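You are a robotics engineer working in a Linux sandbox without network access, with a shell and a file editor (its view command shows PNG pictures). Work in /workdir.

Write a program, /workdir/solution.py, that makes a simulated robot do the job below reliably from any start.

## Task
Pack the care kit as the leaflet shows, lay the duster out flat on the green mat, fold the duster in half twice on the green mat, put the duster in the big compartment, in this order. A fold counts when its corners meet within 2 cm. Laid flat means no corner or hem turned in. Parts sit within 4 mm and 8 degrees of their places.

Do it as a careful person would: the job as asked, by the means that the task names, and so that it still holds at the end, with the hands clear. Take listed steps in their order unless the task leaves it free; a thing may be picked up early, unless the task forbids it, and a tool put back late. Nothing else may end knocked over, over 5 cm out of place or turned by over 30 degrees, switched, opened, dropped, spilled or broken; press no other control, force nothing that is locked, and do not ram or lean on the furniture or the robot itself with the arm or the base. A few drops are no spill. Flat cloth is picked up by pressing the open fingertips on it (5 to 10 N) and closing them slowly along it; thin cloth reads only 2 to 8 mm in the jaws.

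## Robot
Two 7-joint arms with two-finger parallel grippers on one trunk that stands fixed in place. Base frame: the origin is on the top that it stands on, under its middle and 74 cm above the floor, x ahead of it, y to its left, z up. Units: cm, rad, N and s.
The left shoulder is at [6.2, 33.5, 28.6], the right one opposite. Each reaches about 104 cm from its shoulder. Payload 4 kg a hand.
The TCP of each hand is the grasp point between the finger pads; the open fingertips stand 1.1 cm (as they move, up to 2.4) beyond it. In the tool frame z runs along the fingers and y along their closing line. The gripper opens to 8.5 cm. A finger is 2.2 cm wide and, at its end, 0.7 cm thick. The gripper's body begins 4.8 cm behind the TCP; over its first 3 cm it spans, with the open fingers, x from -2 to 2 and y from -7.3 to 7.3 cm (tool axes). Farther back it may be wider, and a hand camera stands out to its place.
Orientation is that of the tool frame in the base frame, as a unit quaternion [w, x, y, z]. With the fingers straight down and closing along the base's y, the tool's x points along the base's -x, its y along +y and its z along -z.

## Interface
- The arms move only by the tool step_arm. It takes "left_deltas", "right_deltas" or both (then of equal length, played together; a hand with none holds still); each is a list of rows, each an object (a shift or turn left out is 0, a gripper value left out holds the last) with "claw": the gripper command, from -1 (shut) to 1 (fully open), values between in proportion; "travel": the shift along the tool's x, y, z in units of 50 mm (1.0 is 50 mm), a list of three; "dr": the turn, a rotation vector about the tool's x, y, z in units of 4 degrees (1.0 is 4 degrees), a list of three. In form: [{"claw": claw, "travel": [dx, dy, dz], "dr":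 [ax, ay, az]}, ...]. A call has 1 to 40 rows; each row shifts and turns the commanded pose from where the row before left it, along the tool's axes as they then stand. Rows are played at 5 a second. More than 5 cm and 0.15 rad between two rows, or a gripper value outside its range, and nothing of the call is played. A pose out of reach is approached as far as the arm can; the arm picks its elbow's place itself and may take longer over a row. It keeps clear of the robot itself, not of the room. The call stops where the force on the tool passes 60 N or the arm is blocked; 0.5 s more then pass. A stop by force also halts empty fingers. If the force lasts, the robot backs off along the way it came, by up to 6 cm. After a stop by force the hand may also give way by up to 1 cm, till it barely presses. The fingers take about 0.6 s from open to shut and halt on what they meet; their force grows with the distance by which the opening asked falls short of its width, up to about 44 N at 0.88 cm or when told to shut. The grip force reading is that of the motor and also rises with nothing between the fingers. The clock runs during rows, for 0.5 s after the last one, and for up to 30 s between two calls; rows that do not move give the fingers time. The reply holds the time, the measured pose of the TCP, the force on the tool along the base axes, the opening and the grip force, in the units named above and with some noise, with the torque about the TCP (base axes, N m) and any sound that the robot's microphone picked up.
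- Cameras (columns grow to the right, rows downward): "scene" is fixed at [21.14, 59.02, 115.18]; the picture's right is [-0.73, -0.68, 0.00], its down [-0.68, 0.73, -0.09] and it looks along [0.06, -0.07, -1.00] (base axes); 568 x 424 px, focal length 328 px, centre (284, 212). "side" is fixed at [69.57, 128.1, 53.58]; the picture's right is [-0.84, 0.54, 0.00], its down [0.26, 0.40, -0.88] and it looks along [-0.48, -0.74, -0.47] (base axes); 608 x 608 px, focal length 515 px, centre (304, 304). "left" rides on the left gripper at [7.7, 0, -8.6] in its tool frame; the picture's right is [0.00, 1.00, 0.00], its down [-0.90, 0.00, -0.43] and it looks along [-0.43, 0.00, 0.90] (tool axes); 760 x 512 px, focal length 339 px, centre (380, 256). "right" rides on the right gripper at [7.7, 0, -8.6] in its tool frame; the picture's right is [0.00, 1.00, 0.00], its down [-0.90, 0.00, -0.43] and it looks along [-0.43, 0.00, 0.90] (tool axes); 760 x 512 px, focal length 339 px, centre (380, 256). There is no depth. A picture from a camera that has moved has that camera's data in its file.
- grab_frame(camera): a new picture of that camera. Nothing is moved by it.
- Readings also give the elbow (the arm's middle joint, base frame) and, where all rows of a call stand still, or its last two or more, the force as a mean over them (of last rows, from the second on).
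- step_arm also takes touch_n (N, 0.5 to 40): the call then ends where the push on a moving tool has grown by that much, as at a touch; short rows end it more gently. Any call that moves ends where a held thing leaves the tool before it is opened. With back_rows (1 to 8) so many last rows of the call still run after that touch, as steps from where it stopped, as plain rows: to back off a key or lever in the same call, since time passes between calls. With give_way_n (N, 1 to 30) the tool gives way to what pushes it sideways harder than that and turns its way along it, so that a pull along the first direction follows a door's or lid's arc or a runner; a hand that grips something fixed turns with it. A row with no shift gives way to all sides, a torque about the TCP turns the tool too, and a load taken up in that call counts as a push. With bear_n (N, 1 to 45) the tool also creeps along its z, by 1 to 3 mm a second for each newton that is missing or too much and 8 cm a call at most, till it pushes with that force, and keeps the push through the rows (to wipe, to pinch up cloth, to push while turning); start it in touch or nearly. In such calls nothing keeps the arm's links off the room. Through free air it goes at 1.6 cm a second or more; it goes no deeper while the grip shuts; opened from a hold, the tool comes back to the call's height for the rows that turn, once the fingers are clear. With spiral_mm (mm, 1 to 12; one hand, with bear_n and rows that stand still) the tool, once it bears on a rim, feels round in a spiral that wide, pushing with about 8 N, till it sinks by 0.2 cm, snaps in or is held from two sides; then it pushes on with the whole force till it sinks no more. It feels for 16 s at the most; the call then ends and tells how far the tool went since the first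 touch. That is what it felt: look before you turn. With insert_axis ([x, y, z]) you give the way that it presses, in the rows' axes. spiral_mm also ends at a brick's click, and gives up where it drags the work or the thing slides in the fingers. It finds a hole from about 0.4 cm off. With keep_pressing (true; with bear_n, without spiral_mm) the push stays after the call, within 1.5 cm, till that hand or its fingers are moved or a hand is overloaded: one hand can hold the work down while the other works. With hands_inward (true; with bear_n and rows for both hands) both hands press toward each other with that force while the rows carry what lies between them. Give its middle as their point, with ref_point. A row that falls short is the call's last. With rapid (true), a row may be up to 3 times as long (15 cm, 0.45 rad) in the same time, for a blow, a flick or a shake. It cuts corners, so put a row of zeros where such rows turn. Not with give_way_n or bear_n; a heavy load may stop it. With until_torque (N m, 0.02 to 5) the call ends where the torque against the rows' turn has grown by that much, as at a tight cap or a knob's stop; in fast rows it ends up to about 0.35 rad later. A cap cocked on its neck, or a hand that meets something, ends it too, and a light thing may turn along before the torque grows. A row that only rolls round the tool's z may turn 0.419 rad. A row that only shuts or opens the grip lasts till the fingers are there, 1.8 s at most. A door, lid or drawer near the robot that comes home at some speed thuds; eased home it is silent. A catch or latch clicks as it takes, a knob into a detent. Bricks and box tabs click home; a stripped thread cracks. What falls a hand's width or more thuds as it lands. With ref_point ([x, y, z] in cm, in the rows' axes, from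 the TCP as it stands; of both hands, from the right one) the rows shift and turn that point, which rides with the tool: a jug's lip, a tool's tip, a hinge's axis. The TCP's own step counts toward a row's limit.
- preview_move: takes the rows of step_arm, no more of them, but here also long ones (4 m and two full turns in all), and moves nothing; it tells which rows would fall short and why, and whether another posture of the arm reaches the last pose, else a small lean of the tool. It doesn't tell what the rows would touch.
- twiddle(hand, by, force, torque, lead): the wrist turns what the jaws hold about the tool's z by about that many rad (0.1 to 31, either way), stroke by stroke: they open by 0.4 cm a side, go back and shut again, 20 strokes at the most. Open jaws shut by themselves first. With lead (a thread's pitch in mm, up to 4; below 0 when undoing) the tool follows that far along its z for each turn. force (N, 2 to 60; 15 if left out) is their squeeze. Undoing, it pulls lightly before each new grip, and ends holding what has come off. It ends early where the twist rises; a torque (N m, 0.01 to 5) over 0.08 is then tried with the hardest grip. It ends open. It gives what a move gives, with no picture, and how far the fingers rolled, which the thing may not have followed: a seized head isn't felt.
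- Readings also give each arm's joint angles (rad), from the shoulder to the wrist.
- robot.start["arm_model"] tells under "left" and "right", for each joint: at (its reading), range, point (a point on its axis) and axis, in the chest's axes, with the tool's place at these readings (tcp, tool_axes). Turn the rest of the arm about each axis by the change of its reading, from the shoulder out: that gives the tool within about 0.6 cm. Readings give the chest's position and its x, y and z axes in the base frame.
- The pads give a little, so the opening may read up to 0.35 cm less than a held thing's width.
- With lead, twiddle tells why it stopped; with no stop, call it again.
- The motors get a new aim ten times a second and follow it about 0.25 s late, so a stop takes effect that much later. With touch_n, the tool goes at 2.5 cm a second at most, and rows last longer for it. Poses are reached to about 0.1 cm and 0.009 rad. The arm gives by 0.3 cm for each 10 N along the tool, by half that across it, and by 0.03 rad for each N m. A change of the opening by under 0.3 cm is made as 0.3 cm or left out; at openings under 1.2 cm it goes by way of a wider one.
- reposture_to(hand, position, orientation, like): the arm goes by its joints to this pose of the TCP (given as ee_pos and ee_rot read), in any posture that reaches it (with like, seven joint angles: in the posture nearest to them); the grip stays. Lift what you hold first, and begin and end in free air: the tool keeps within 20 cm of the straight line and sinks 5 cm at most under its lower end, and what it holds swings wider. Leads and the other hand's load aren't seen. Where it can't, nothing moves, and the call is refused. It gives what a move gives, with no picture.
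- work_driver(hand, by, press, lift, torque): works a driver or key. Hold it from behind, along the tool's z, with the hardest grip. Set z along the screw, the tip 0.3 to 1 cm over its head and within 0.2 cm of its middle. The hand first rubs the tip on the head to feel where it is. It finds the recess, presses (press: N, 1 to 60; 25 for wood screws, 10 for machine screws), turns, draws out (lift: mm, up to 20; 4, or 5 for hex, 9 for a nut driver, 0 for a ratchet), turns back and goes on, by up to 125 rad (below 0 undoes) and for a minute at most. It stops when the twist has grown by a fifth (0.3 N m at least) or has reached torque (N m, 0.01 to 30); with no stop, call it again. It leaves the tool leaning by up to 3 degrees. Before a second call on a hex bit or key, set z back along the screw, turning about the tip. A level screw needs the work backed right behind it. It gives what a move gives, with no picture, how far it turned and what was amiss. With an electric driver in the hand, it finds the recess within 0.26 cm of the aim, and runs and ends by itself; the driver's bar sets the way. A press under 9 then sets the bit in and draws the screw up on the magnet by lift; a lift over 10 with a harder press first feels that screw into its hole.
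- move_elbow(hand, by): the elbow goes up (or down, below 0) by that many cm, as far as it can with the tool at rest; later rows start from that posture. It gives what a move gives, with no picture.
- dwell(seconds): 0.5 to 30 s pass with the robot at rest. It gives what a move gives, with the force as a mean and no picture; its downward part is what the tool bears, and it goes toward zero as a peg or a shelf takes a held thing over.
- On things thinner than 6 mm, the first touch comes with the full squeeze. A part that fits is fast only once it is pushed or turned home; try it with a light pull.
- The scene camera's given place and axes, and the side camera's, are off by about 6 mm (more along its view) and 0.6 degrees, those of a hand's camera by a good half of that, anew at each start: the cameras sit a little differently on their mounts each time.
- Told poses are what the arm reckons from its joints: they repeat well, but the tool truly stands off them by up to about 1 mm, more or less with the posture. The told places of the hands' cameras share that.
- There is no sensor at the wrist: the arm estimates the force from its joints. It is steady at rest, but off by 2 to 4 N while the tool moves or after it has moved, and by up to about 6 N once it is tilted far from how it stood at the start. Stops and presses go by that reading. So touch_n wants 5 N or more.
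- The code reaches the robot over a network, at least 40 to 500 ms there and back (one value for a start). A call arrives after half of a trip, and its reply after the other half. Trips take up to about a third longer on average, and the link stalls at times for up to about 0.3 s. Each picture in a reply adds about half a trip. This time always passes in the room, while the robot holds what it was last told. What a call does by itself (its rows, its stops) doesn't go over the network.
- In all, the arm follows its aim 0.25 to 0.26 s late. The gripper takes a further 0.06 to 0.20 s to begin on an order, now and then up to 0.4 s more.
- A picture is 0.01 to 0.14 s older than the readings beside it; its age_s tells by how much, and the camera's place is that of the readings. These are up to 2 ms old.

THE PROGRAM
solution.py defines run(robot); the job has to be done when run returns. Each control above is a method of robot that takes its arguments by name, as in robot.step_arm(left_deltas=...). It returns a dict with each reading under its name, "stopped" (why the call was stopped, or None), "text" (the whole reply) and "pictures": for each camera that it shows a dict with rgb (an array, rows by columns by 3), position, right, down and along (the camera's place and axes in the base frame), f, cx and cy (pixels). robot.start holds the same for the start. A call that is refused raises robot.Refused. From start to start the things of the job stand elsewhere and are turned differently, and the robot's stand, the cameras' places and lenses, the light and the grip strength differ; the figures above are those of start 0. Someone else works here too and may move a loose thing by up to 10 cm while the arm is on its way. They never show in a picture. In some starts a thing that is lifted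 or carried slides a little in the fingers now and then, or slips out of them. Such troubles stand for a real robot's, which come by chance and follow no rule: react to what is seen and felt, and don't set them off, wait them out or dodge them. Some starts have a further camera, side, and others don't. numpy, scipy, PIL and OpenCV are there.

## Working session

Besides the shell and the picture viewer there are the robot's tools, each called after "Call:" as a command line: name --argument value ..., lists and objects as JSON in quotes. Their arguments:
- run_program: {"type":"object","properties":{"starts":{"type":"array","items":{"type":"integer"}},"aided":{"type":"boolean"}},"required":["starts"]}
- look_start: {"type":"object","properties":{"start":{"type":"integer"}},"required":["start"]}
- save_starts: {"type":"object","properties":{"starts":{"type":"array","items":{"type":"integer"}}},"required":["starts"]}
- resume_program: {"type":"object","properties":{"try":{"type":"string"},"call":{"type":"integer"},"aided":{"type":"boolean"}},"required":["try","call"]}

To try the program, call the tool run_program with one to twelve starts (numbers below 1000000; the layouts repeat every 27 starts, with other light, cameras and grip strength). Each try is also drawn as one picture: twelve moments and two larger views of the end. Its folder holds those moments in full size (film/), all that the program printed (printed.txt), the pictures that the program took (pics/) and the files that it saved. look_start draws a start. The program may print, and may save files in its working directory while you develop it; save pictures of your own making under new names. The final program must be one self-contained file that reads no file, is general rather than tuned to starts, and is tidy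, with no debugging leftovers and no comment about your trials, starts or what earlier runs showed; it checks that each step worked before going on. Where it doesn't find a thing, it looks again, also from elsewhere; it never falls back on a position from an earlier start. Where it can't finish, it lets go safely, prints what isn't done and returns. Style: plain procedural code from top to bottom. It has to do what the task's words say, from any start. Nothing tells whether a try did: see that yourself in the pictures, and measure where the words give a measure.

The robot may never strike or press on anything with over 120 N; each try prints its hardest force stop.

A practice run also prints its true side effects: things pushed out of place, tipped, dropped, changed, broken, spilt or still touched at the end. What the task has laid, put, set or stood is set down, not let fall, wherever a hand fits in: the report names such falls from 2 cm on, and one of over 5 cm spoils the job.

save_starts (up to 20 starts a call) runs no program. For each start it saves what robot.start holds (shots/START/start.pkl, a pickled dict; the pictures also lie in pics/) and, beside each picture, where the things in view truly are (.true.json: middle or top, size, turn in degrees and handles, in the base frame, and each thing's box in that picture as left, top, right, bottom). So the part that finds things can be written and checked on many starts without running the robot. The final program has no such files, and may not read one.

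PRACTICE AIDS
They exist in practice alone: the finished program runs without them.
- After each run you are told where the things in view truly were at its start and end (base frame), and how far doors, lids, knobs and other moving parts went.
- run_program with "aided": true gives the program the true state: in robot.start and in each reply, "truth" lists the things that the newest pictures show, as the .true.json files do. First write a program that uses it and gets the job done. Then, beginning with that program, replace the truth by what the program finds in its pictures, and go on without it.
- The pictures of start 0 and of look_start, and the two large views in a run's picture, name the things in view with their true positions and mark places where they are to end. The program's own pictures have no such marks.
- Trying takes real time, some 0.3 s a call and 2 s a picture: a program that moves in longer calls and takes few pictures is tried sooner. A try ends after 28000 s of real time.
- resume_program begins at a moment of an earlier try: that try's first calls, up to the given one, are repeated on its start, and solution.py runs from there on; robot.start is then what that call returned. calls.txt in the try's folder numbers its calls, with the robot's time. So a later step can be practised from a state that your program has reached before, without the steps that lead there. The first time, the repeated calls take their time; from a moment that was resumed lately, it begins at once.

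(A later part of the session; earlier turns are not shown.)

```bash
cd /workdir && cat src/see.py src/kit.py
```

```text
# ---------------------------------------------------------------- pictures
# A colour is a range of hue in degrees, one of saturation and one of brightness, with the bare table as white.
COLOURS = {"blue": (200, 245, 0.38, 1, 0.08, 9), "purple": (252, 310, 0.28, 1, 0.1, 9), "red": (-20, 12, 0.5, 1, 0.15, 9),
           "green": (98, 130, 0.33, 1, 0.2, 9), "lemon": (41, 98, 0.4, 1, 0.1, 9), "black": (170, 460, 0, 0.45, 0, 0.33),
           "bore": (0, 360, 0, 0.4, 0, 0.6), "steel": (170, 460, 0, 0.33, 0, 0.72), "mat": (115, 170, 0.25, 1, 0.08, 0.75),
           "table": (0, 360, 0, 0.25, 0.45, 9), "brown": (12, 52, 0.33, 1, 0.12, 9), "orange": (18, 48, 0.65, 1, 0.3, 9),
           "bright": (12, 52, 0.27, 1, 0.75, 9)}


def picture(hand="left"):
    shot = S["robot"].grab_frame(camera=hand)["pictures"][hand]
    keep(shot, hand)  # DEV
    S["last view"] = prepared(shot, hand, tool_place(measured(hand)), opening(hand))  # DEV
    return prepared(shot, hand, tool_place(measured(hand)), opening(hand))


def prepared(shot, camera, tool, gap):
    """A view: the picture with the bare table as white and the fingers blanked out, and its camera's place and axes."""
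    rgb = shot["rgb"].astype(np.float32)
    if camera not in S["white"]:
        px = rgb[::4, ::4].reshape(-1, 3) + 1
        pale = px[(px[:, 2] > 0.6 * px[:, 0]) & (px[:, 1] < 1.1 * px[:, 0]) & (px[:, 2] < 1.05 * px[:, 0])]
        S["white"][camera] = np.median(pale[pale.sum(1) > 0.7 * np.percentile(pale.sum(1), 95)], axis=0)
    img = rgb / S["white"][camera]
    told = np.array(shot["position"], float), np.column_stack([shot["right"], shot["down"], shot["along"]])
    view = dict(img=img, hsv=cv2.cvtColor(cv2.GaussianBlur(img, (0, 0), 0.7), cv2.COLOR_RGB2HSV), masks={}, told=told,
                f=shot["f"], centre=np.array([shot["cx"], shot["cy"]]) - 0.5)
    view = mounted(view, S["mount"].get(camera, np.zeros(6)))
    half, tip = gap / 2, fingertips(gap)
    finger = [(1.2, half, tip - 0.1), (1.2, half + 0.9, tip - 0.1), (1.2, half + 1.9, tip - 1.6), (1.2, half + 1.9, tip - 4), (1.2, half, tip - 4.3)]
    knuckle = [(1.5, half + 0.2, tip - 4.1), (1.5, half + 3.3, tip - 4.7), (1.5, half / 2 + 5.5, -5.6), (1.5, half / 2 + 0.3, -6)]
    for spots, side in itertools.product((finger, knuckle), (-1, 1)):
        uv = project(view, carried(tool, [(x * face, y * side, z) for x, y, z in spots for face in (-1, 1)]))
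        cv2.fillConvexPoly(img, cv2.convexHull(np.int32(uv)), (np.nan,) * 3)
    return view


def mounted(view, error):
    """The view with its camera shifted and turned on its mount by the six numbers of error."""
    at, R = view["told"]
    return dict(view, at=at + R @ error[:3], R=R @ rot(error[3:]))


def mask_of(view, colour):
    if colour not in view["masks"]:
        low, high, pale, rich, dark, bright = COLOURS[colour]
        hue, saturation, value = np.moveaxis(view["hsv"], -1, 0)
        inside = ((hue - low) % 360 <= high - low) & (saturation >= pale) & (saturation <= rich) & (value >= dark) & (value < bright)
        view["masks"][colour] = inside + 0 * view["img"][..., 0]
    return view["masks"][colour]


def project(view, points):
    d = (np.asarray(points, float) - view["at"]) @ view["R"]
    return view["centre"] + view["f"] * d[..., :2] / np.maximum(d[..., 2:], 1e-3)


def on_plane(view, uv, z):
    d = (np.asarray(uv, float) - view["centre"]) / view["f"]
    ray = np.concatenate([d, np.ones_like(d[..., :1])], -1) @ view["R"].T
    return view["at"] + ray * ((z - view["at"][2]) / ray[..., 2:])


def sample(img, uv):
    """Bilinear values at the pixel places; nan outside of the picture."""
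    uv = np.asarray(uv, np.float32)
    flat = uv.reshape(-1, uv.shape[-2], 2)
    out = cv2.remap(img, flat[..., 0], flat[..., 1], cv2.INTER_LINEAR, borderValue=(np.nan,) * 3)
    return out.reshape(uv.shape[:-1] + img.shape[2:])


def from_above(view, img, corner, size, z, cell):
    """An image of the view as a map of the plane at height z: rows run along x, columns along y."""
    x, y = np.meshgrid(*[corner[k] + cell * np.arange(int(size[k] / cell)) for k in (0, 1)], indexing="ij")
    return sample(img, project(view, np.dstack([x, y, np.full_like(x, z)])))


def edges_near(view, uv, normal, reach, colour=None):
    """The best edge within reach along each outward normal: where the colour ends or, with none, where a pocket's rim is."""
    steps = np.arange(-reach - 2, reach + 2.1, 0.5)
    line = uv[:, None] + steps[:, None] * normal[:, None]
    img = sample(view["img"], line)
    rise = img[:, 6:-2] - img[:, 2:-6]
    if colour is None:
        strength = rise[..., 0] - 2 * np.maximum(0, img[:, 8:, 2] - 0.75 * img[:, 8:, 0])
    elif colour == "bore":
        strength = rise[..., 2] * (img[:, :-8, 2] < 0.6)
    else:
        mask = sample(mask_of(view, colour), line)
        strength = np.linalg.norm(rise, axis=2) * mask[:, :-8] * (1 - mask[:, 8:])
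    strength = np.nan_to_num(strength)
    k = 1 + np.argmax(strength[:, 1:-1], axis=1)
    before, peak, after = [strength[np.arange(len(uv)), k + d] for d in (-1, 0, 1)]
    shift = steps[k + 4] + 0.25 * np.clip((after - before) / np.maximum(2 * peak - before - after, 1e-6), -1, 1)
    return uv + shift[:, None] * normal, peak > 0.08


def edge_fit(outlines, pixels, start, spread, reaches):
    """Varies the numbers, about as far as their spread allows, until a model's outlines lie on the pictures' edges.

    outlines(numbers) lists (view, model points, their outward normals in the picture, colour), and
    pixels(numbers, view, points) projects such points. Returns the numbers and the share of the outlines that was matched.
    """
    numbers = start = np.array(start, float)
    for reach in reaches:
        found, total = [], 0
        for view, points, normal, colour in outlines(numbers):
            uv = pixels(numbers, view, points)
            edge, good = edges_near(view, uv, normal, reach, colour)
            found.append((view, points[good], normal[good], edge[good]))
            total += np.sum(np.isfinite(sample(view["img"], uv)[:, 0]))

        def misfit(scaled):
            return np.concatenate([np.sum((pixels(start + scaled * spread, v, p) - e) * n, axis=1) for v, p, n, e in found] + [scaled])

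        fit = optimize.least_squares(misfit, (numbers - start) / spread, loss="soft_l1", f_scale=0.5, max_nfev=8)
        numbers = start + fit.x * spread
    return numbers, np.sum(np.abs(fit.fun[:-len(start)]) < 1.2) / max(total, 20)
# ---------------------------------------------------------------- the case and the parts
# A place is a 4 x 4 matrix. The case's x runs from the tray to the big compartment; a part's origin is the middle of its foot.
# A size is (length, width) for a rectangle and (diameter,) for a circle. A solid is (colour, middle, size, foot z, top z).
# A hold is the point between the fingertips, the hand's yaw on the part, the part's width there and the least height of the tips
# in the case. A part fits its pocket in so many ways, with this turn; a round one has none. Its rests are how it can lie.
CASE_SIZE, RIM_Z, TRAY_Z, FLOOR_Z, DIVIDER_X = np.array([33.0, 20.0]), 2.6, 1.8, 0.6, -3.25
COMPARTMENT = np.array([6.5, 0.0])
RESTS = {"upright": (0, 0, 0), "toppled": (0, np.pi / 2, 0), "on its side": (np.pi / 2, 0, 0), "flipped": (np.pi, 0, 0)}
ROUND = dict(turn=0, ways=0, rests=("upright", "toppled"))
PARTS = {
    "fret eraser": dict(pocket=(-6.95, -2.05), hole=(4.55, 2.55), height=2.8, turn=0, ways=2, rests=("upright", "toppled", "on its side"),
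                        holds=[((0, 0, 1.4), 0, 2.4, 2.0), ((0, 0, 1.65), np.pi / 2, 4.4, 2.7)],
                        solids=[("green", (0, 0), (4.32, 2.32), 0.06, 2.74)]),
    "string winder": dict(pocket=(-6.55, 5.35), hole=(4.95, 6.95), height=2.2, turn=-np.pi / 2, ways=1, patch=(1.3, -0.85),
                          rests=("upright", "on its side", "flipped"),
                          holds=[((1.89, -1.4, 1.0), 0, 1.9, 2.0), ((1.57, -1.4, 1.0), np.pi / 2, 3.6, 2.0)],
                          entry=[(0.3, 1.7, -0.12), (0.3, 0.75, -0.12), (-0.1, 0.72, -0.12), (-0.05, 0.3, -0.06)],
                          solids=[("blue", (1.89, -1.4), (2.86, 1.79), 0.18, 2.1), ("blue", (0.17, 0.03), (0.72, 4.24), 0.27, 2.1),
                                  ("black", (-1.79, 1.53), (2.89, 1.44), 0.31, 1.99)]),
    "steel slide": dict(ROUND, pocket=(-6.95, -7.05), hole=(2.55,), height=5.5, holds=[((0, 0, 3.0), 0, 2.4, 2.7)],
                        solids=[("bore", (0, 0), (1.88,), 5.5, 5.5), (None, (0, 0), (2.4,), 0, 5.5)], lying=[("steel", (0, 0), (2.0,), 0, 5.5)]),
    "pick tin": dict(ROUND, pocket=(-12.95, 6.45), hole=(4.75,), height=3.0, holds=[((0, 0, 1.7), 0, 4.65, 2.7)],
                     rests=("upright", "toppled", "flipped"), solids=[("red", (0, 0), (4.6,), 2.15, 2.97), (None, (0, 0), (4.5,), 0, 2.15)]),
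    "cleaner bottle": dict(ROUND, pocket=(-12.95, -7.15), hole=(3.35,), height=8.5, holds=[((0, 0, 3.7), 0, 3.2, 2.7)],
                           solids=[("blue", (0, 0), (1.86,), 7.05, 8.45), ("blue", (0, 0), (3.2,), 1.6, 5.4),
                                   (None, (0, 0), (3.1,), 5.6, 6.2), (None, (0, 0), (3.1,), 0, 1.6)]),
    "lemon oil bottle": dict(ROUND, pocket=(-12.95, -2.75), hole=(2.75,), height=7.5, holds=[((0, 0, 2.9), 0, 2.6, 2.7)],
                             solids=[("lemon", (0, 0), (2.56,), 0.08, 5.2), (None, (0, 0), (2.1,), 5.3, 5.9), ("black", (0, 0), (1.8,), 6.0, 7.45)]),
    "string wax stick": dict(ROUND, pocket=(-12.95, 1.35), hole=(2.15,), height=6.4, holds=[((0, 0, 3.5), 0, 2.0, 2.7)],
                             solids=[("purple", (0, 0), (1.93,), 0.08, 6.34)]),
}


def border(middle, size, z, count=24):
    """Points around a circle or a rectangle at the height z, counter-clockwise."""
    around = heading(np.pi / 4 + np.arange(count) * 2 * np.pi / count).T
    if len(size) == 2:
        around /= np.abs(around).max(1, keepdims=True)
    return np.c_[middle + around * size / 2, np.full(count, z)]


def corners_of(solid, sunk=0):
    _, middle, size, foot, top = solid
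    return np.vstack([border(middle, size, z, 24 if len(size) == 1 else 4) for z in (max(foot, sunk), top)])


def outward(along):
    """Normals of an outline that runs clockwise on the screen."""
    return along[:, ::-1] * [1, -1] / (np.linalg.norm(along, axis=1, keepdims=True) + 1e-9)


def fit_case(views, case, calibrate=False):
    """Fits the pockets' rims: the case's place, the left camera's error and the share that was matched."""
    rims = [border(part["pocket"], part["hole"], TRAY_Z, 32) for part in PARTS.values()]
    points = np.vstack([(r + np.roll(r, 1, 0)) / 2 for r in rims])
    along = np.vstack([np.roll(r, 1, 0) - r for r in rims])

    def pixels(numbers, view, points):
        return project(mounted(view, numbers[3:]) if calibrate else view, carried(flat_place(numbers, 0, numbers[2]), points))

    def outlines(numbers):
        return [(v, points, outward(pixels(numbers, v, points + along / 10) - pixels(numbers, v, points)), None) for v in views]

    start = np.r_[case[:2, 3], bearing(case[:, 0]), [0] * 6 * calibrate]
    spread = np.r_[1, 1, 0.02, [0.4, 0.4, 0.4, 0.007, 0.007, 0.007] * calibrate]
    numbers, share = edge_fit(outlines, pixels, start, spread, (14, 7, 4, 2) if calibrate else (8, 3, 2))
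    return flat_place(numbers, 0, numbers[2]), numbers[3:], share


def search_case(view):
    """The rough place of the case, from the pattern of the tray's pockets, or None."""
    cell, corner = 0.3, view["at"][:2] - 45
    cork = np.nan_to_num(from_above(view, view["img"][..., 0] - view["img"][..., 2], corner, (90, 90), TRAY_Z, cell))
    middle = np.mean([p["pocket"] for p in PARTS.values()], axis=0)
    best = (0.45, None)
    for yaw in np.radians(np.arange(0, 360, 4)):
        pattern, used = np.ones((81, 81), np.float32), np.zeros((81, 81), np.float32)
        shapes = [(used, 1, (-9.6, 0), (12.4, 18.6))] + [(pattern, 0, p["pocket"], p["hole"]) for p in PARTS.values()]
        for canvas, value, at, size in shapes:
            ring = carried(flat_place((0, 0), 0, yaw), border(at - middle, size, 0))
            cv2.fillPoly(canvas, [np.int32(ring[:, 1::-1] / cell + 40.5)], value)
        pattern = (pattern - pattern[used > 0].mean()) * used
        match = cv2.matchTemplate(cork, pattern / np.sum(pattern ** 2), cv2.TM_CCORR) / 0.2
        if match.max() > best[0]:
            spot = corner + cell * (np.array(np.unravel_index(match.argmax(), match.shape)) + 40)
            best = match.max(), flat_place(spot, 0, yaw) @ flat_place(-middle, 0, 0)
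    S["match"] = best[0]  # DEV
    return best[1]


def pocket_place(name):
    return S["case"] @ flat_place(PARTS[name]["pocket"], FLOOR_Z, PARTS[name]["turn"])


def upright(place):
    return place[2, 2] > 0.85


def solids_of(name, standing):
    """The part's solids; the slide, a mirror, looks different when it lies."""
    return PARTS[name]["solids"] if standing else PARTS[name].get("lying", PARTS[name]["solids"])


def lowest(name, place):
    return min(carried(place, corners_of(solid))[:, 2].min() for solid in PARTS[name]["solids"])


def silhouettes(name, place, views):
    """For each view and coloured solid of the part: points of its free outline, their normals in the picture and its colour."""
    solids, out = solids_of(name, upright(place)), []
    sunk = TRAY_Z - place[2, 3] if "case" in S and np.linalg.norm((place - pocket_place(name))[:3, 3]) < 0.8 else 0
    corners = [corners_of(solid, sunk) for solid in solids]
    for view in views:
        flat = [project(view, carried(place, c)).astype(np.float32) for c in corners]
        hulls = [cv2.convexHull(uv, returnPoints=False).ravel() for uv in flat]
        for i, (colour, _, _, _, top) in enumerate(solids):
            if colour is None:
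                continue
            hull = np.r_[hulls[i], hulls[i][0]]
            sides = np.diff(flat[i][hull], axis=0)
            run = np.r_[0, np.cumsum(np.linalg.norm(sides, axis=1) + 1e-6)]
            at = (np.arange(32) + 0.5) * run[-1] / 32
            points = np.column_stack([np.interp(at, run, c) for c in corners[i][hull].T])
            normal = outward(sides[np.searchsorted(run, at) - 1])
            outside = project(view, carried(place, points)) + 1.5 * normal
            free = np.ones(32, bool)
            for k, solid in enumerate(solids):
                if k != i and (solid[4] > top or solid[0] == colour and solid[4] == top or not upright(place)):
                    ring = flat[k][hulls[k]]
                    free &= np.any(np.sum((outside[:, None] - ring) * outward(np.roll(ring, -1, 0) - ring), axis=2) > 0, axis=1)
            if free.any():
                out.append((view, points[free], normal[free], colour))
    return out


def fit_part(name, place, views, spread, reach=10):
    """Fits the part's outline, shifting and turning it along the base's axes by about the spread: its place and the matched share."""
    def moved(numbers):
        change = place_of(numbers)
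        change[:3, 3] += place[:3, 3] - change[:3, :3] @ place[:3, 3]
        return change @ place

    numbers, share = edge_fit(lambda n: silhouettes(name, moved(n), views), lambda n, view, points: project(view, carried(moved(n), points)),
                              np.zeros(6), np.maximum(spread, 1e-4), (reach, 4, 2))
    return moved(numbers), share


def likeness(name, place, views, slack=0.2):
    """How well the part's colours fill its outlines at this place and stop there, from -1 to 1."""
    marks = [[]]
    for view, points, normal, colour in silhouettes(name, place, views):
        uv = project(view, carried(place, points))
        margin = max(3.2, slack * view["f"] / np.linalg.norm(place[:3, 3] - view["at"]))
        if colour == "bore":
            inner, ring, outer = [sample(view["img"], uv + k * margin * normal)[:, 2] for k in (-1, 0.5, 1.5)]
            marks.append(np.clip(3 - 4 * inner / (np.fmax(ring, outer) + 1e-3), 0, 1) * np.clip(ring * 5, 0, 1))
        else:
            marks.append(sample(mask_of(view, colour), uv - margin * normal) - sample(mask_of(view, colour), uv + margin * normal))
    marks = np.concatenate(marks)
    return np.nansum(marks) / (np.isfinite(marks).sum() + 8)


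def patches_of(solid, view):
    """The middles of the patches in the view that have the solid's colour and about its size."""
    colour, _, size, foot, top = solid
    _, _, boxes, centres = cv2.connectedComponentsWithStats(np.uint8(mask_of(view, colour) > 0))
    spots = on_plane(view, centres[1:], (foot + top) / 2) - view["at"]
    seen = boxes[1:, 4] * (spots @ view["R"][:, 2] / view["f"]) ** 2 / (size[0] * size[-1])
    return centres[1:][(seen > 0.3) & (seen < 8) & (np.linalg.norm(spots, axis=1) < 70)]


def crossings(patches):
    """The points over the table at which the lines of sight to patches in different views meet."""
    heights, points = np.arange(0.5, 9.5, 0.25)[:, None], []
    for (one, uv), (another, other_uv) in itertools.combinations(patches, 2):
        if one is not another:
            rays = on_plane(one, uv, heights), on_plane(another, other_uv, heights)
            gaps = np.linalg.norm(rays[0] - rays[1], axis=1)
            point = np.mean(rays, axis=0)[gaps.argmin()]
            if gaps.min() < 1.2 and all(np.linalg.norm(point - known) > 0.6 for known in points):
                points.append(point)
    return points


def middle_of(name, place):
    return carried(place, (0, 0, PARTS[name]["height"] / 2))


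def search_part(name, views, fallen):
    """The part's place, or None. It is taken to stand on the table unless it may have fallen."""
    part, best = PARTS[name], (0.4, None)
    taken = [middle_of(n, place) for n, place in S["parts"].items() if n != name]
    for rest in (None,) + (part["rests"] if fallen else ()):
        solid = solids_of(name, rest in (None, "upright"))[0]
        level = (solid[3] + solid[4]) / 2
        patches = [(view, uv) for view in views for uv in patches_of(solid, view)]
        points = crossings(patches) if rest else [on_plane(view, uv, level) for view, uv in patches]
        yaws = np.arange(0, 2 * np.pi, np.pi / 12) if part["ways"] or rest == "toppled" else [0]
        lie = place_of([0, 0, 0, *RESTS[rest or "upright"]]) @ flat_place(np.negative(part.get("patch", (0, 0))), -level, 0)
        seeds = [flat_place(point, point[2], yaw) @ lie for point in points for yaw in yaws]
        seeds = [s for s in seeds if lowest(name, s) < 4 and all(np.linalg.norm(middle_of(name, s) - spot) > 1.7 for spot in taken)]
        spread = [1, 1, 1, 0.2, 0.2, 0.3] if rest else [1, 1, 0, 0, 0, 0.3 * bool(part["ways"])]
        for seed in sorted(seeds, key=lambda seed: -likeness(name, seed, views, 0.4))[:5]:
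            place = fit_part(name, seed, views, spread, 14)[0]
            mark = likeness(name, place, views) - {None: 0, "upright": 0.05}.get(rest, 0.08)
            log("cand", name, rest, mark, off_truth(name, place)) if fallen else None  # DEV
            if mark > best[0] and -0.8 < lowest(name, place) < 4:
                best = mark, place
    S["share"] = best[0]  # DEV
    return best[1]
```

```bash
cd /workdir && cat src/pack.py; cat dev/full.py dev/e16.py dev/final.py; ls dev
```

```text
# ---------------------------------------------------------------- packing
CLEAR_Z, MAT_Z, MAT_HALF = 10.5, 0.2, 17.9


def fly(goal, hand="left", **options):
    """Takes the hand to the pose over everything on the table."""
    now = S["aim"][hand]
    return glide({hand: [raised(now, max(0, CLEAR_Z + 2.5 - now[2])), goal]}, step=4.9, **options)


def view_from(xy, z, yaw):
    fly(pose(xy, z, yaw))
    return picture()


def find_case():
    """Finds the case and, from its pockets seen from three sides, the error of the left camera's mount."""
    for shift, yaw in (((10, 31), 0), ((28, 38), -np.pi / 2), ((5, 52), -np.pi / 2), ((30, 15), -np.pi)):
        views = [view_from(S["shoulder"]["left"][:2] + shift, 28, yaw)]
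        case = search_case(views[0])
        if case is not None:
            middle = case[:2, 3]
            views += [view_from(middle + (-8, 15), 25, -np.pi / 2), view_from(middle + (6, 10), 21, -np.pi)]
            case, error, share = fit_case(views, case, calibrate=True)
            log("CASE", case[:2, 3], bearing(case[:, 0]) * 57.3, error[:3], error[3:] * 57.3, share, S["match"])  # DEV
            if share > 0.5:
                S["mount"]["left"], S["case"] = error, case
                return [mounted(view, error) for view in views]
    raise Unfinished("the case was not found")


def case_in(views):
    """Corrects the case's place by the views. Tells whether it is still about where it was."""
    case, _, share = fit_case(views, S["case"])
    log("case", share, (case - S["case"])[:2, 3])  # DEV
    if share > 0.2:
        S["case"] = case
    return share > 0.2


def note_parts(views, fallen=None):
    """Notes where the unpacked parts are. The slide comes last, as the dark ends of the others look like its bore."""
    for name in sorted(PARTS, key=lambda name: name == "steel slide"):
        place = None if name in S["packed"] else search_part(name, views, name == fallen)
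        if place is not None:
            S["parts"][name] = place
            log("found", name, S["share"], off_truth(name, place))  # DEV


def look_for(name, spots):
    """Looks at these spots, then all around the case, each time from three sides, until the part is seen."""
    S["parts"].pop(name, None)
    for spot in spots + [S["case"][:2, 3] + shift for shift in ((-5, 18), (0, 0), (14, 16), (-18, 12), (2, -22))]:
        views = [view_from(spot - 7 * heading(yaw), 23, yaw) for yaw in (-0.8, -2.3, -3.7)]
        note_parts(views, name)
        if name in S["parts"]:
            return
    raise Unfinished(f"the {name} was not found")


def obstacles(but):
    """Points on the case's walls and on the other parts."""
    walls = np.vstack([border((0, 0), CASE_SIZE - 0.4, RIM_Z, 160), np.linspace((DIVIDER_X, -10, RIM_Z), (DIVIDER_X, 10, RIM_Z), 30)])
    points = [carried(S["case"], walls)]
    for name, place in S["parts"].items():
        if name != but:
            points += [carried(place, border(middle, size, z)) for _, middle, size, *heights in PARTS[name]["solids"] for z in heights]
    return np.vstack(points)


def ground_at(point):
    """The height of what lies under the point: the tray, the big compartment's floor or the table."""
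    x, y, _ = carried(np.linalg.inv(S["case"]), point)
    return 0 if np.any(np.abs([x, y]) > CASE_SIZE / 2) else TRAY_Z if x < DIVIDER_X else FLOOR_Z


def room_for(p, gap, points):
    """The least distance between the points and the gripper that comes down to this pose."""
    x, y, z = np.abs(carried(np.linalg.inv(tool_place(p)), points) - [0, 0, 50]).T
    height = z - 50 + fingertips(gap)
    across = x - np.interp(height, [3, 4, 9, 10], [1.1, 2, 2, 4.3])
    along = y - np.interp(height, [0, 3, 5.5, 8], [gap / 2 + 0.8, gap / 2 + 1.5, gap / 2 + 3.6, gap / 8 + 6.2])
    return np.max([across, along, -height], axis=0).min()


def tips_at(point, yaw, lean, gap):
    """The pose with the middle of the fingertips at the point, leaned so that both tips are equally high."""
    p = pose(point, point[2], yaw, lean * heading(yaw))
    p[:3] -= fingertips(gap) * axes(p)[:, 2]
    return p


def yaw_on(place, hold):
    """The hand's yaw for the hold on a part at this place."""
    return bearing(place[:2, :2] @ heading(hold[1] + np.pi / 2)) - np.pi / 2


def plan_grasp(name, place, goal, holds, ways):
    """The best of the holds on the part, the pose for taking it and the hand's yaw at the goal."""
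    points, best = obstacles(name), (np.inf,)
    for rank, hold in enumerate(holds):
        own, width = yaw_on(place, hold), hold[2]
        tips = carried(place, hold[0])
        tips[2] = max(tips[2] - 0.6 * (not upright(place)), ground_at(tips) + 0.3)
        for lean, yaw in itertools.product((0, 0.08, -0.08, 0.16, -0.16, 0.3, -0.3), own + np.arange(-3, 2) * np.pi if ways else np.arange(-5.5, 1.2, 0.1)):
            if 8 * abs(lean) > best[0]:
                break
            turns = yaw_on(goal, hold) - own + np.arange(-4, 5) * 2 * np.pi / ways if ways else np.array([-np.pi / 2 - yaw])
            grasp = tips_at(tips, yaw, lean, width)
            ends = [tips_at(carried(goal, hold[0]), yaw + turn, lean, width) for turn in turns]
            hard = strain("left", np.array(ends + [grasp, raised(grasp, 9)]), S["aim"]["right"])
            k = np.argmin(hard[:-2] + 0.1 * np.abs(turns))
            toward_leaflet = max(0, S["case"][0, 3] - tips[0] - 14) / 10 * (1 + np.cos(yaw - 0.6))
            cost = (hard[k] + hard[-2] + 0.3 * hard[-1] + 8 * abs(lean) + 0.1 * abs(turns[k]) + toward_leaflet + 0.5 * rank
                    + 5 * max(0, 1.0 - room_for(grasp, width + 1.2, points)))
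            if cost < best[0]:
                best = cost, hold, grasp, ends[k][3]
    log("grasp", name, best, room_for(best[2], best[1][2] + 1.2, points))  # DEV
    return best[1:]


def seize(name, hold):
    """Shuts the fingers on the part. Returns its place in the tool's frame, or None if they hold nothing of its width."""
    grip(["left"], hold[2] - 0.8)
    log("gripped", name, opening("left"), S["reply"]["left_gripper_force"], force("left"))  # DEV
    inside = np.linalg.inv(tool_place(measured("left"))) @ S["parts"][name]
    inside[1, 3] -= carried(inside, hold[0])[1]
    return inside if abs(opening("left") - hold[2] + 0.05) < 0.4 else None


def take(name, goal, holds, ways):
    """Grips the part after a close look. Returns the hold, its place in the tool's frame and the yaw for the goal, or None."""
    hold, grasp, _ = plan_grasp(name, S["parts"][name], goal, holds, ways)
    fly(raised(grasp, CLEAR_Z + 2.3 - grasp[2]), gap=8.5)
    view = picture()
    place = fit_part(name, S["parts"][name], [view], [0.5, 0.5, 0, 0, 0, 0.1 * bool(ways)])[0]
    log("close look", name, likeness(name, place, [view]), off_truth(name, place))  # DEV
    if likeness(name, place, [view]) < 0.3:
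        return None
    S["parts"][name] = place
    hold, grasp, yaw = plan_grasp(name, place, goal, holds, ways)
    if not (move({"left": [raised(grasp, CLEAR_Z + 2.3 - grasp[2])]}, gap=hold[2] + 1.2) and move({"left": [grasp]}, touch_n=9)):
        return None
    inside = seize(name, hold)
    return None if inside is None else (hold, inside, yaw)


def pose_for(place, inside, yaw):
    """The hand's pose, at about this yaw, that has the held part at the place."""
    tool = place @ np.linalg.inv(inside)
    return pose_of(tool[:3, 3], tool[:3, :3], yaw)


def carry(name, inside, goal):
    """Carries the held part, no higher than needed, to over the goal pose. Tells whether it got there."""
    now, points = S["aim"]["left"], obstacles(name)
    near = distance.cdist(points[:, :2], np.linspace(now[:2], goal[:2], 30)).min(1)
    height = max(RIM_Z, np.max(points[:, 2] - np.interp(near, [5, 9, 10, 11], [0, 4, 4, 10]))) + 1.0
    return glide({"left": [raised(p, max(0, height - lowest(name, tool_place(p) @ inside))) for p in (now, goal)]}, step=3)


def holding(hold):
    return "left the tool" not in (S["reply"]["stopped"] or "") and abs(opening("left") - hold[2]) < 0.5


def set_on_mat(name, inside, goal):
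    """Lowers the held part at the goal pose until it touches the mat."""
    goal = raised(goal, MAT_Z - lowest(name, tool_place(goal) @ inside))
    if carry(name, inside, goal):
        move({"left": [raised(goal, 1.2)]}, touch_n=9)
        move({"left": [raised(goal, -0.3)]}, step=0.3, touch_n=6)


def release():
    """Opens the fingers a little, draws them off along themselves and lifts the hand."""
    grip(["left"], min(8.5, opening("left") + 0.9))
    back = S["aim"]["left"].copy()
    back[:3] -= 4 * axes(back)[:, 2]
    move({"left": [back, raised(back, max(0, CLEAR_Z + 2.5 - back[2]))]})
    grip(["left"], 8.5)


def in_hand(name, inside, view):
    """The held part's place in the tool's frame as the view shows it, also when it has slid; None if it is not seen there."""
    tool, turn = tool_place(measured("left")), 0.03 * bool(PARTS[name]["ways"])
    S["inside"] = inside  # DEV
    held, match = fit_part(name, tool @ inside, [view], [0.1, 0.1, 0, 0, 0, turn])
    slid, better = fit_part(name, tool @ inside, [view], [0.3, 0.3, 0.3, 0.1, 0.1, turn], 18)
    log("hover", name, match, better, off_truth(name, tool @ inside), off_truth(name, held), off_truth(name, slid))  # DEV
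    return None if max(match, better) < 0.25 else np.linalg.inv(tool) @ (slid if better > match + 0.2 else held)


def way_in(name, hold, inside, yaw):
    """The hand's poses from over the pocket down into it. The winder goes in with its knob first."""
    part, pocket = PARTS[name], pocket_place(name)
    own = bearing((axes(pose((0, 0), 0, yaw)) @ inside[:3, :3])[:, 0])
    seat = flat_place(pocket[:2, 3], FLOOR_Z, own + (wrap(bearing(pocket[:, 0]) - own, 2 * np.pi / part["ways"]) if part["ways"] else 0))
    way = [pose_for(seat @ place_of([shift, 0, z, 0, tilt, 0]), inside, yaw) for shift, z, tilt in part.get("entry", [(0, 1.7, 0)]) + [(0, -0.05, 0)]]
    return [raised(p, max(0, hold[3] - carried(tool_place(p), [(x, 0, fingertips(hold[2])) for x in (-1.1, 1.1)])[:, 2].min())) for p in way]


def insert(name, hold, inside, yaw):
    """Takes the held part to its pocket and lowers it in. Tells whether it sank; if it will not, it is set on the mat."""
    for _ in range(3):
        hover = raised(way_in(name, hold, inside, yaw)[-1], 2.3)
        if np.linalg.norm((hover - S["aim"]["left"])[:2]) > 1:
            carry(name, inside, hover)
        if holding(hold):
            move({"left": [hover]}, touch_n=9)
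        if not holding(hold):
            return False
        view = picture()
        seen = in_hand(name, inside, view)
        if seen is None:
            break
        inside = seen
        if not case_in([view]):
            find_case()
            continue
        way = way_in(name, hold, inside, yaw)
        free = max(1, len(way) - 2)
        move({"left": way[:free]}, step=0.5)
        move({"left": way[free:]}, step=0.3, touch_n=7)
        log("down", name, measured("left")[:3] - way[-1][:3], force("left"))  # DEV
        if way[-1][2] + 0.4 < measured("left")[2] < way[0][2] and holding(hold):
            S["reply"] = S["robot"].step_arm(left_deltas=[{}] * 3, bear_n=8, spiral_mm=4, insert_axis=(-axes(S["aim"]["left"])[2]).tolist())
            S["aim"]["left"] = measured("left")
            log("spiral", name, measured("left")[:3] - way[-1][:3], force("left"))  # DEV
        if measured("left")[2] < way[-1][2] + 0.4 or not holding(hold):
            return holding(hold)
    set_on_mat(name, inside, pose(work_spot(), 0, yaw, hover[4:]))
    return False


def work_spot():
    return S["mat"] + (8, 5)


def stand_up(name):
    """One step with a part that has fallen over: it is laid on the free mat or, once there, turned a quarter toward upright."""
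    part, place = PARTS[name], S["parts"][name]
    point, angle, width, least = min(part["holds"][::-1], key=lambda hold: round(abs(place[2, :2] @ heading(hold[1] + np.pi / 2))))
    angle += np.pi * (place[:2, 2] @ heading(yaw_on(place, (point, angle))) < 0)
    hold = (point[0], point[1], 0.4 * part["height"]), angle, width, least
    tips, yaw, quarters = carried(place, hold[0]), wrap(yaw_on(place, hold)), 1 + (place[2, 2] < -0.7)

    def on_mat(quarters):
        tipped = flat_place(work_spot(), 2, -np.pi / 2) @ place_of([0, 0, 0, 0, quarters * np.pi / 2, 0])
        return tipped @ flat_place((0, 0), 0, -angle) @ flat_place(np.negative(point), -hold[0][2], 0)

    if np.linalg.norm(tips[:2] - work_spot()) > 6 or abs(yaw + np.pi / 2) > 0.6:
        held = take(name, on_mat(quarters), [hold], 1)
        if held:
            set_on_mat(name, held[1], pose_for(on_mat(quarters), *held[1:]))
        return
    grasp = tips_at(np.r_[tips[:2], max(tips[2], MAT_Z + 1.1)], yaw, -1.05, width)
    fly(raised(grasp, CLEAR_Z), gap=width + 1.6)
    raise_elbows()
    inside = seize(name, hold) if move({"left": [grasp]}, touch_n=9) else None
    if inside is not None:
        set_on_mat(name, inside, pose_for(on_mat(quarters - 1), inside, yaw))


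def sits(name):
    """Looks at the part's pocket from two sides and tells whether the part sits in it, rather than on its rim."""
    part, spot = PARTS[name], pocket_place(name)[:2, 3]
    views = [view_from(spot, CLEAR_Z + 2.5, S["aim"]["left"][3]), view_from(spot + (12, 4), CLEAR_Z + 2.5, -np.pi / 2)]
    case_in(views)
    pocket, turn = pocket_place(name), 0.03 * bool(part["ways"])
    place, share = fit_part(name, pocket, views, [0.1, 0.1, 0.2, 0.05, 0.05, turn])
    for tilt in 0.25 * heading(np.arange(4) * np.pi / 2).T if part["ways"] else ():
        tilted, better = fit_part(name, pocket @ place_of([0, 0, 0.55, *tilt, 0]), views, [0.2, 0.2, 0.3, 0.1, 0.1, turn])
        if better > share + 0.08:
            place, share = tilted, better
    off = np.linalg.norm(middle_of(name, place) - middle_of(name, pocket))
    log("sits", name, share, likeness(name, place, views), off, np.degrees(np.arccos(min(1, place[2, 2]))), off_truth(name, pocket))  # DEV
    return likeness(name, place, views) > 0.4 and off < 0.35 and place[2, 2] > np.cos(np.radians(7))


def pack(name):
    part, spots = PARTS[name], []
    for attempt in range(9):
        if attempt or name not in S["parts"]:
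            look_for(name, spots)
        place = S["parts"][name]
        if np.linalg.norm((place - pocket_place(name))[:3, 3]) < 0.6 and sits(name):
            return
        raise_elbows()
        held = take(name, pocket_place(name), part["holds"], part["ways"]) if upright(place) else stand_up(name)
        sank = held and insert(name, *held)
        spots = [S["aim"]["left"][:2]]
        release()
        if sank and sits(name):
            return
    raise Unfinished(f"the {name} is not in its pocket")


def pack_kit():
    """Packs what is not in its pocket, in the leaflet's order, until a look over the tray shows every part in place."""
    for _ in range(3):
        for name in PARTS:
            if name not in S["packed"]:
                pack(name)
                S["parts"][name] = pocket_place(name)
                S["packed"].append(name)
        tray = carried(S["case"], (-9.5, 0, 0))[:2]
        views = [view_from(tray + shift, 24, yaw) for shift, yaw in (((0, 9), -np.pi / 2), ((12, 0), -np.pi))]
        case_in(views)
        log("tray", [(likeness(name, pocket_place(name), views), [likeness(name, pocket_place(name), [v]) for v in views]) for name in PARTS])  # DEV
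        S["packed"] = [name for name in PARTS if max(likeness(name, pocket_place(name), [view]) for view in views) > 0.15]
        if len(S["packed"]) == len(PARTS):
            return
    raise Unfinished("not every part stays in its pocket")
LIMIT=1000
def run(robot):
    begin(Counted(robot)); S.update(parts={},packed=[],limit=LIMIT); log("VARIANT",{})
    try:
        park("right"); note_parts(find_case()); find_mat(); duster_job(); log("DONE")
    except Unfinished as e: print(e); log("FAIL",e)
LIMIT=750
"""builds the clean solution.py"""
import re,subprocess
s="\n\n\n".join(open(f'/workdir/src/{f}.py').read().strip('\n') for f in "head motion see kit pack cloth main".split())+"\n"
s="\n".join(l for l in s.split("\n") if not l.rstrip().endswith("# DEV"))
s=re.sub(r'\n{4,}','\n\n\n',s)
open('/workdir/solution.py','w').write(s)
print(len(s.split("\n")),"lines; longest",max(map(len,s.split("\n"))))
subprocess.run("cd /workdir; python3 -c 'import solution'; python3 -m pyflakes solution.py 2>&1 | head",shell=True)
b2.py
b3.sh
bench.py
build.sh
cloth_old.py
cloth_v2.py
cloth_v3.py
cloth_v4.py
cloth_v5.py
col.py
common.py
e1.py
e10.py
e11.py
e12.py
e13.py
e14.py
e15.py
e16.py
e17.py
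e18.py
e19.py
e2.py
e20.py
e21.py
e22.py
e23.py
e24.py
e25.py
e26.py
e27.py
e28.py
e29.py
e3.py
e4.py
e5.py
e6.py
e7.py
e8.py
e9.py
ed.py
final.py
fit_parts.py
fit_tray.py
flaps.py
flats.py
full.py
last.sh
lg.sh
mock.py
mont.py
motion_old.py
off.py
packsum.py
pin.py
sum.py
t1.py
t10.py
t11.py
t12.py
t13.py
t14.py
t15.py
t16.py
t17.py
t18.py
t19.py
t2.py
t20.py
t21.py
t22.py
t23.py
t3.py
t4.py
t5.py
t6.py
t7.py
t8.py
t9.py
top.py
util.py
v14.py
v17.py
vm.py
vs.py
```

```bash
cd /workdir && cat dev/common.py; cat dev/lg.sh dev/sum.py dev/vs.py dev/vm.py dev/ed.py dev/off.py
```

```text
import time
T0=time.time(); TR={}
def fmt(a):
    if isinstance(a,dict): return "{"+", ".join(f"{k}: {fmt(v)}" for k,v in a.items())+"}"
    if isinstance(a,(list,tuple,np.ndarray)): return "["+" ".join(fmt(v) for v in a)+"]"
    if isinstance(a,(float,np.floating)): return f"{a:.2f}"
    return str(a)
def log(*a):
    with open("log.txt","a") as f: f.write(f"[{S.get('calls',0)} t{S['reply'].get('clock',0):.0f} r{time.time()-T0:.0f}] "+" ".join(fmt(x) for x in a)+"\n")
def truth(name):
    return TR.get(name)
def dus(tag=""):
    d=truth("duster")
    if d: log("DUSTER",tag, d["own_corners"], d["lies_open"], "top", d["top_z"])
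    return d
class Counted:
    def __init__(s,r): s.r=r; s.start=r.start; s.Refused=r.Refused; TR.update({t['name']:t for t in r.start.get('truth',[])})
    def __getattr__(s,n):
        f=getattr(s.r,n)
        def g(*a,**k):
            S["calls"]=S.get("calls",0)+1
            r=f(*a,**k)
            for t in r.get("truth",[]): TR[t["name"]]=t
            return r
        return g
def snap(cam):
    return S["robot"].grab_frame(camera=cam)["pictures"][cam]
def show(name,ring,tips=(),chosen=None):
    import pickle
    S["nshow"]=S.get("nshow",0)+1; log("ROUND",S["nshow"],name)
    corner=np.array([0,S["mat"][1]-46]); c=0.2
    a,b=[from_above(v,v["img"],corner,(48,68),0.4,c) for v in S["last views"]]
    im=np.clip(np.nan_to_num(np.where(np.isnan(a),b,a),nan=.3)*190,0,255).astype(np.uint8)[:,:,::-1].copy()
    f=lambda p:tuple(int(round(x)) for x in ((np.array(p[:2])-corner)/c)[::-1])
    d=truth("duster")
    if ring is not None: cv2.polylines(im,[np.int32([f(p) for p in ring])],True,(255,255,255),1)
    if d:
        for i,p in enumerate(d["own_corners"]): cv2.putText(im,str(i),(f(p)[0]-4,f(p)[1]+4),0,0.4,(255,0,0),2)
    for t in tips: cv2.line(im,f(t["at"]),f(t["at"]-2*t["way"]),(0,0,0),1)
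    for h,t in (chosen or {}).items(): cv2.circle(im,f(t["at"]),8,(0,0,255) if h=="right" else (255,255,0),2)
    if name in HANDS and "spot" in S: q=S["spot"]; w=heading(q[3]+np.pi/2)*1.8; cv2.line(im,f(tips_of(q)[:2]-w),f(tips_of(q)[:2]+w),(0,255,0),2)
    cv2.putText(im,f"{S['nshow']} {name} {d and d['lies_open']}",(3,235),0,0.45,(255,255,255),1)
    cv2.imwrite(f"v{S['nshow']:02d}.png",im)
    with open("states.pkl","ab") as fh: pickle.dump(dict(n=S["nshow"],name=name,ring=ring,truth=d,chosen=chosen,k=S.get("nkeep"),left_at=S.get("creased"),call=S.get("calls")),fh)
def layout(robot):
    xs=[(1.6,77.1),(-5.5,83.9),(-3.2,95.6),(2.7,84.4),(12.6,87.4),(5.5,88.9),(30.4,88.5),(3.8,83.5),(13.5,88.6),(-13.5,83.5),(39.5,96.8),(9.3,88.3),(-8.9,90.9),(27.9,90.8),(12.9,91.8),(14.9,93.3),(21.3,96.2),(-9.0,88.7),(22.6,87.5),(16.6,86.4),(26.5,93.3),(6.6,95.7),(2.7,75.5),(14.5,95.4),(10.0,87.7),(40.3,96.0),(21.8,96.0)]
    return int(np.argmin(np.linalg.norm(np.array(xs)-truth("cleaner bottle")["centre"][:2],axis=1)))
def remarks():
    return " | ".join(t for t in S["reply"]["text"].split("\n") if t.split(":")[0] not in S["robot"].start and "joints allow" not in t)[:400]
def off_truth(name,place):
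    t=truth(name)
    if t is None or place is None: return None
    return middle_of(name,place)-t["centre"], round(wrap(np.degrees(bearing(place[:,0]))-t["yaw"],90),1) if PARTS[name]["ways"] else "", "tilt %d/%s"%(np.degrees(np.arccos(min(1,place[2,2]))),t.get("tilt"))
def keep(shot,hand):
    import pickle,inspect
    S["nkeep"]=S.get("nkeep",0)+1
    d={k:v for k,v in shot.items() if k!="rgb"}
    d.update(png=cv2.imencode(".png",shot["rgb"])[1],hand=hand,tool=tool_place(measured(hand)),gap=opening(hand),truth=dict(TR),mount=dict(S["mount"]),white=dict(S["white"]),case=S.get("case"),parts=dict(S.get("parts",{})),by=[f.function for f in inspect.stack()[2:5]],inside=S.get("inside"),mat=S.get("mat"),edge=S.get("edge"))
    pickle.dump(d,open(f"k{S['nkeep']:03d}.pkl","wb"))
def trace(x):
    import pickle
    with open("trace.pkl","ab") as f: pickle.dump((S.get("calls"),x),f)
def true_corners(): return np.array(truth("duster")["own_corners"])
def rel(tag):
    if truth("duster"): c=true_corners(); log("HOLD",tag,{h:(opening(h),np.sort(np.linalg.norm(c-tips_of(measured(h)),axis=1))[:2]) for h in HANDS})
def seen(ring,folds,taken):
    d=truth("duster")
    if d:
        c=true_corners(); log("SEEN",folds,int(taken),"open",d["lies_open"],"top",d["top_z"],"dist",distance.pdist(c[:,:2]),"z",c[:,2],"mid",c.mean(0)[:2]-S["mat"],c)
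    if S["reply"]["clock"]>S.get("limit",1e9): show("end",ring); raise Unfinished("dev limit")
#!/bin/bash
# lg.sh RUN_start fromRound toRound [width]
awk -v a="ROUND $2 " -v b="ROUND $3 " 'index($0,a){p=1} p{print} index($0,b){exit}' /workdir/runs/${1/_/_start}/log.txt | sed -E 's/ \[-?[0-9.]+( -?[0-9.]+){6}\] \[[^]]*\]\]/]/g; s/ r[0-9]+\]/]/' | cut -c1-${4:-260}
"""sum.py RUN: one line per round"""
import sys,glob,re
num=lambda s:[float(x) for x in re.findall(r'-?\d+\.\d+',s)]
for d in sorted(glob.glob(f'/workdir/runs/{sys.argv[1]}_*')):
    if len(sys.argv)>2 and d.split('start')[1] not in sys.argv[2:]: continue
    print('==',d.split('/')[-1],end=' '); line=''
    for l in open(d+'/log.txt'):
        b=l.split('] ',1)[1].strip()
        if b.startswith('VARIANT'): print(b[8:])
        elif b.startswith('SEEN'):
            n=num(b); print(line+' -> %.2f'%n[0]+(' z'+','.join('%.1f'%x for x in n[8:12]) if n[0]>.93 or b[5]!='0' else '')+(' d'+','.join('%.1f'%x for x in n[2:8]) if b[5]!='0' else ''),end=''); line='\n'; op=n[0]; fo=b[5]
        elif b.startswith('shape?'):
            n=num(b)
            if (op>.93 and n[0]>20) or (fo!='0' and n[0]<20): print(' | a%.2f %.2f s'%(n[2],n[3])+','.join('%.1f'%x for x in n[4:8])+' b'+','.join('%.1f'%x for x in n[8:12]),end='')
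        elif b.startswith('ROUND'): line+=b[6:]
        elif b.startswith('HOLD'):
            n=num(b); line+=' ['+' '.join('%.2f@%.1f'%(n[k],n[k+1]) for k in (0,3) if n[k]<2.5)+']'
        elif b.startswith('SHORT') and 'changed by as much' not in b: line+=' SHORT'
        elif b.startswith('stretched'): n=num(b); line+=' span%.1f>%.1f'%(n[0],n[1])
        elif b.startswith('rim'): line+=' '+b
        elif b.startswith('DUSTER trailed'): line+=' trail'
        elif b.startswith(('DONE','FAIL')): line+=b
    print(line)
"""vs.py RUN_start:n ...: large top views of rounds"""
import sys; sys.path.insert(0,'/workdir/dev')
import off,glob,pickle,numpy as np,cv2
G=off.source('head','motion','see','kit','pack','cloth'); S=G['S']
def states(d):
    out=[]
    with open(d+'/states.pkl','rb') as f:
        while True:
            try: out.append(pickle.load(f))
            except EOFError: return out
T=[]
for a in sys.argv[1:]:
    r,ns=a.split(':'); d='/workdir/runs/'+r.replace('_','_start'); st={s['n']:s for s in states(d)}
    for n in ns.split(','):
        s=st[int(n)]; v,k=off.kept(G,d+'/k%03d.pkl'%s['k']); c=np.array(s['truth']['own_corners']) if s['truth'] else np.zeros((0,3)); m=(s['ring'].min(0)+s['ring'].max(0))/2
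        im=G['from_above'](v,v['img'],m-20,(40,40),0.3,0.08); im=np.clip((np.nan_to_num(im)-.1)*230,0,255).astype(np.uint8)[:500,:500,::-1].copy()
        f=lambda p:tuple(int(x) for x in ((np.array(p[:2])-m+20)/0.08)[::-1])
        for i,p in enumerate(c): cv2.circle(im,f(p),3,(255,0,0),-1); cv2.putText(im,'%.1f'%p[2],f(p),0,0.45,(255,255,255))
        for h,t in (s['chosen'] or {}).items(): cv2.circle(im,f(t['at']+6.4*t['way']),5,(0,0,255),1)
        cv2.putText(im,r+' '+n+' '+s['name'],(5,15),0,0.5,(0,0,255),2); T.append(im)
n=min(4,len(T)); T+=[np.zeros_like(T[0])]*(-len(T)%n)
cv2.imwrite('/tmp/a.png',np.vstack([np.hstack(T[i:i+n]) for i in range(0,len(T),n)]))
"""vm.py RUN start[:lo-hi]...: montage of round pictures"""
import sys,glob,cv2,numpy as np
T=[]
for a in sys.argv[2:]:
    s,_,r=a.partition(':'); F=sorted(glob.glob(f'/workdir/runs/{sys.argv[1]}_start{s}/v??.png'))
    if r: lo,hi=map(int,r.split('-')); F=F[lo-1:hi]
    for f in F:
        im=cv2.imread(f); cv2.putText(im,s,(310,15),0,0.5,(0,0,255),2); T.append(im)
n=6; T+=[np.zeros_like(T[0])]*(-len(T)%n)
cv2.imwrite('/tmp/a.png',np.vstack([np.hstack(T[i:i+n]) for i in range(0,len(T),n)]))
import re
class Ed:
    def __init__(s,p): s.p='/workdir/'+p; s.s=open(s.p).read()
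    def rep(s,a,b):
        assert s.s.count(a)==1,(s.s.count(a),a); s.s=s.s.replace(a,b)
    def fn(s,name,new):
        m=re.search(r'^def '+name+r'\(.*?(?=^def |^# -----|\Z)',s.s,re.S|re.M); assert m,name
        s.s=s.s[:m.start()]+(new.strip('\n')+'\n\n\n' if new.strip() else '')+s.s[m.end():]
    def save(s): open(s.p,'w').write(re.sub(r'\n{4,}','\n\n\n',s.s).rstrip('\n')+'\n')
"""offline helpers: exec the src files into one namespace"""
import sys,glob,json,pickle
sys.path.insert(0,'/workdir/dev')
import util
def source(*names):
    g={}
    exec(compile("".join(open(f'/workdir/src/{n}.py').read() for n in names),'src','exec'),g)
    g['log']=lambda *a:None
    return g

import re,numpy as np,cv2
def old_view(G,path,gap=8.5):
    s=util.load(path); R=np.column_stack([s['right'],s['down'],s['along']])
    Rt=R@np.array([[0,-.9026,-.4305],[1,0,0],[0,-.4305,.9026]]).T
    T=np.eye(4); T[:3,:3]=Rt; T[:3,3]=s['position']-Rt@[7.7,0,-8.6]
    return G['prepared'](s,'left',T,gap)
def run_mount(d):
    v=[float(x) for x in re.findall(r'-?\d+\.\d+',[l for l in open(d+'/log.txt') if 'CASE' in l][0].split('CASE')[1])]
    return np.r_[v[3:6],np.radians(v[6:9])]
def kept(G,path):
    d=pickle.load(open(path,'rb')); d['rgb']=cv2.imdecode(d['png'],1)
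    G['S'].update(mount=d['mount'],white=d['white'],case=d['case'],parts=d['parts'],mat=d['mat'],edge=d['edge'])
    return G['prepared'](d,d['hand'],d['tool'],d['gap']),d
def rgb8(v,scale=1):
    im=np.clip(np.nan_to_num(v['img'],nan=.6)*190,0,255).astype(np.uint8)
    return cv2.resize(im,None,fx=scale,fy=scale,interpolation=cv2.INTER_CUBIC)
```

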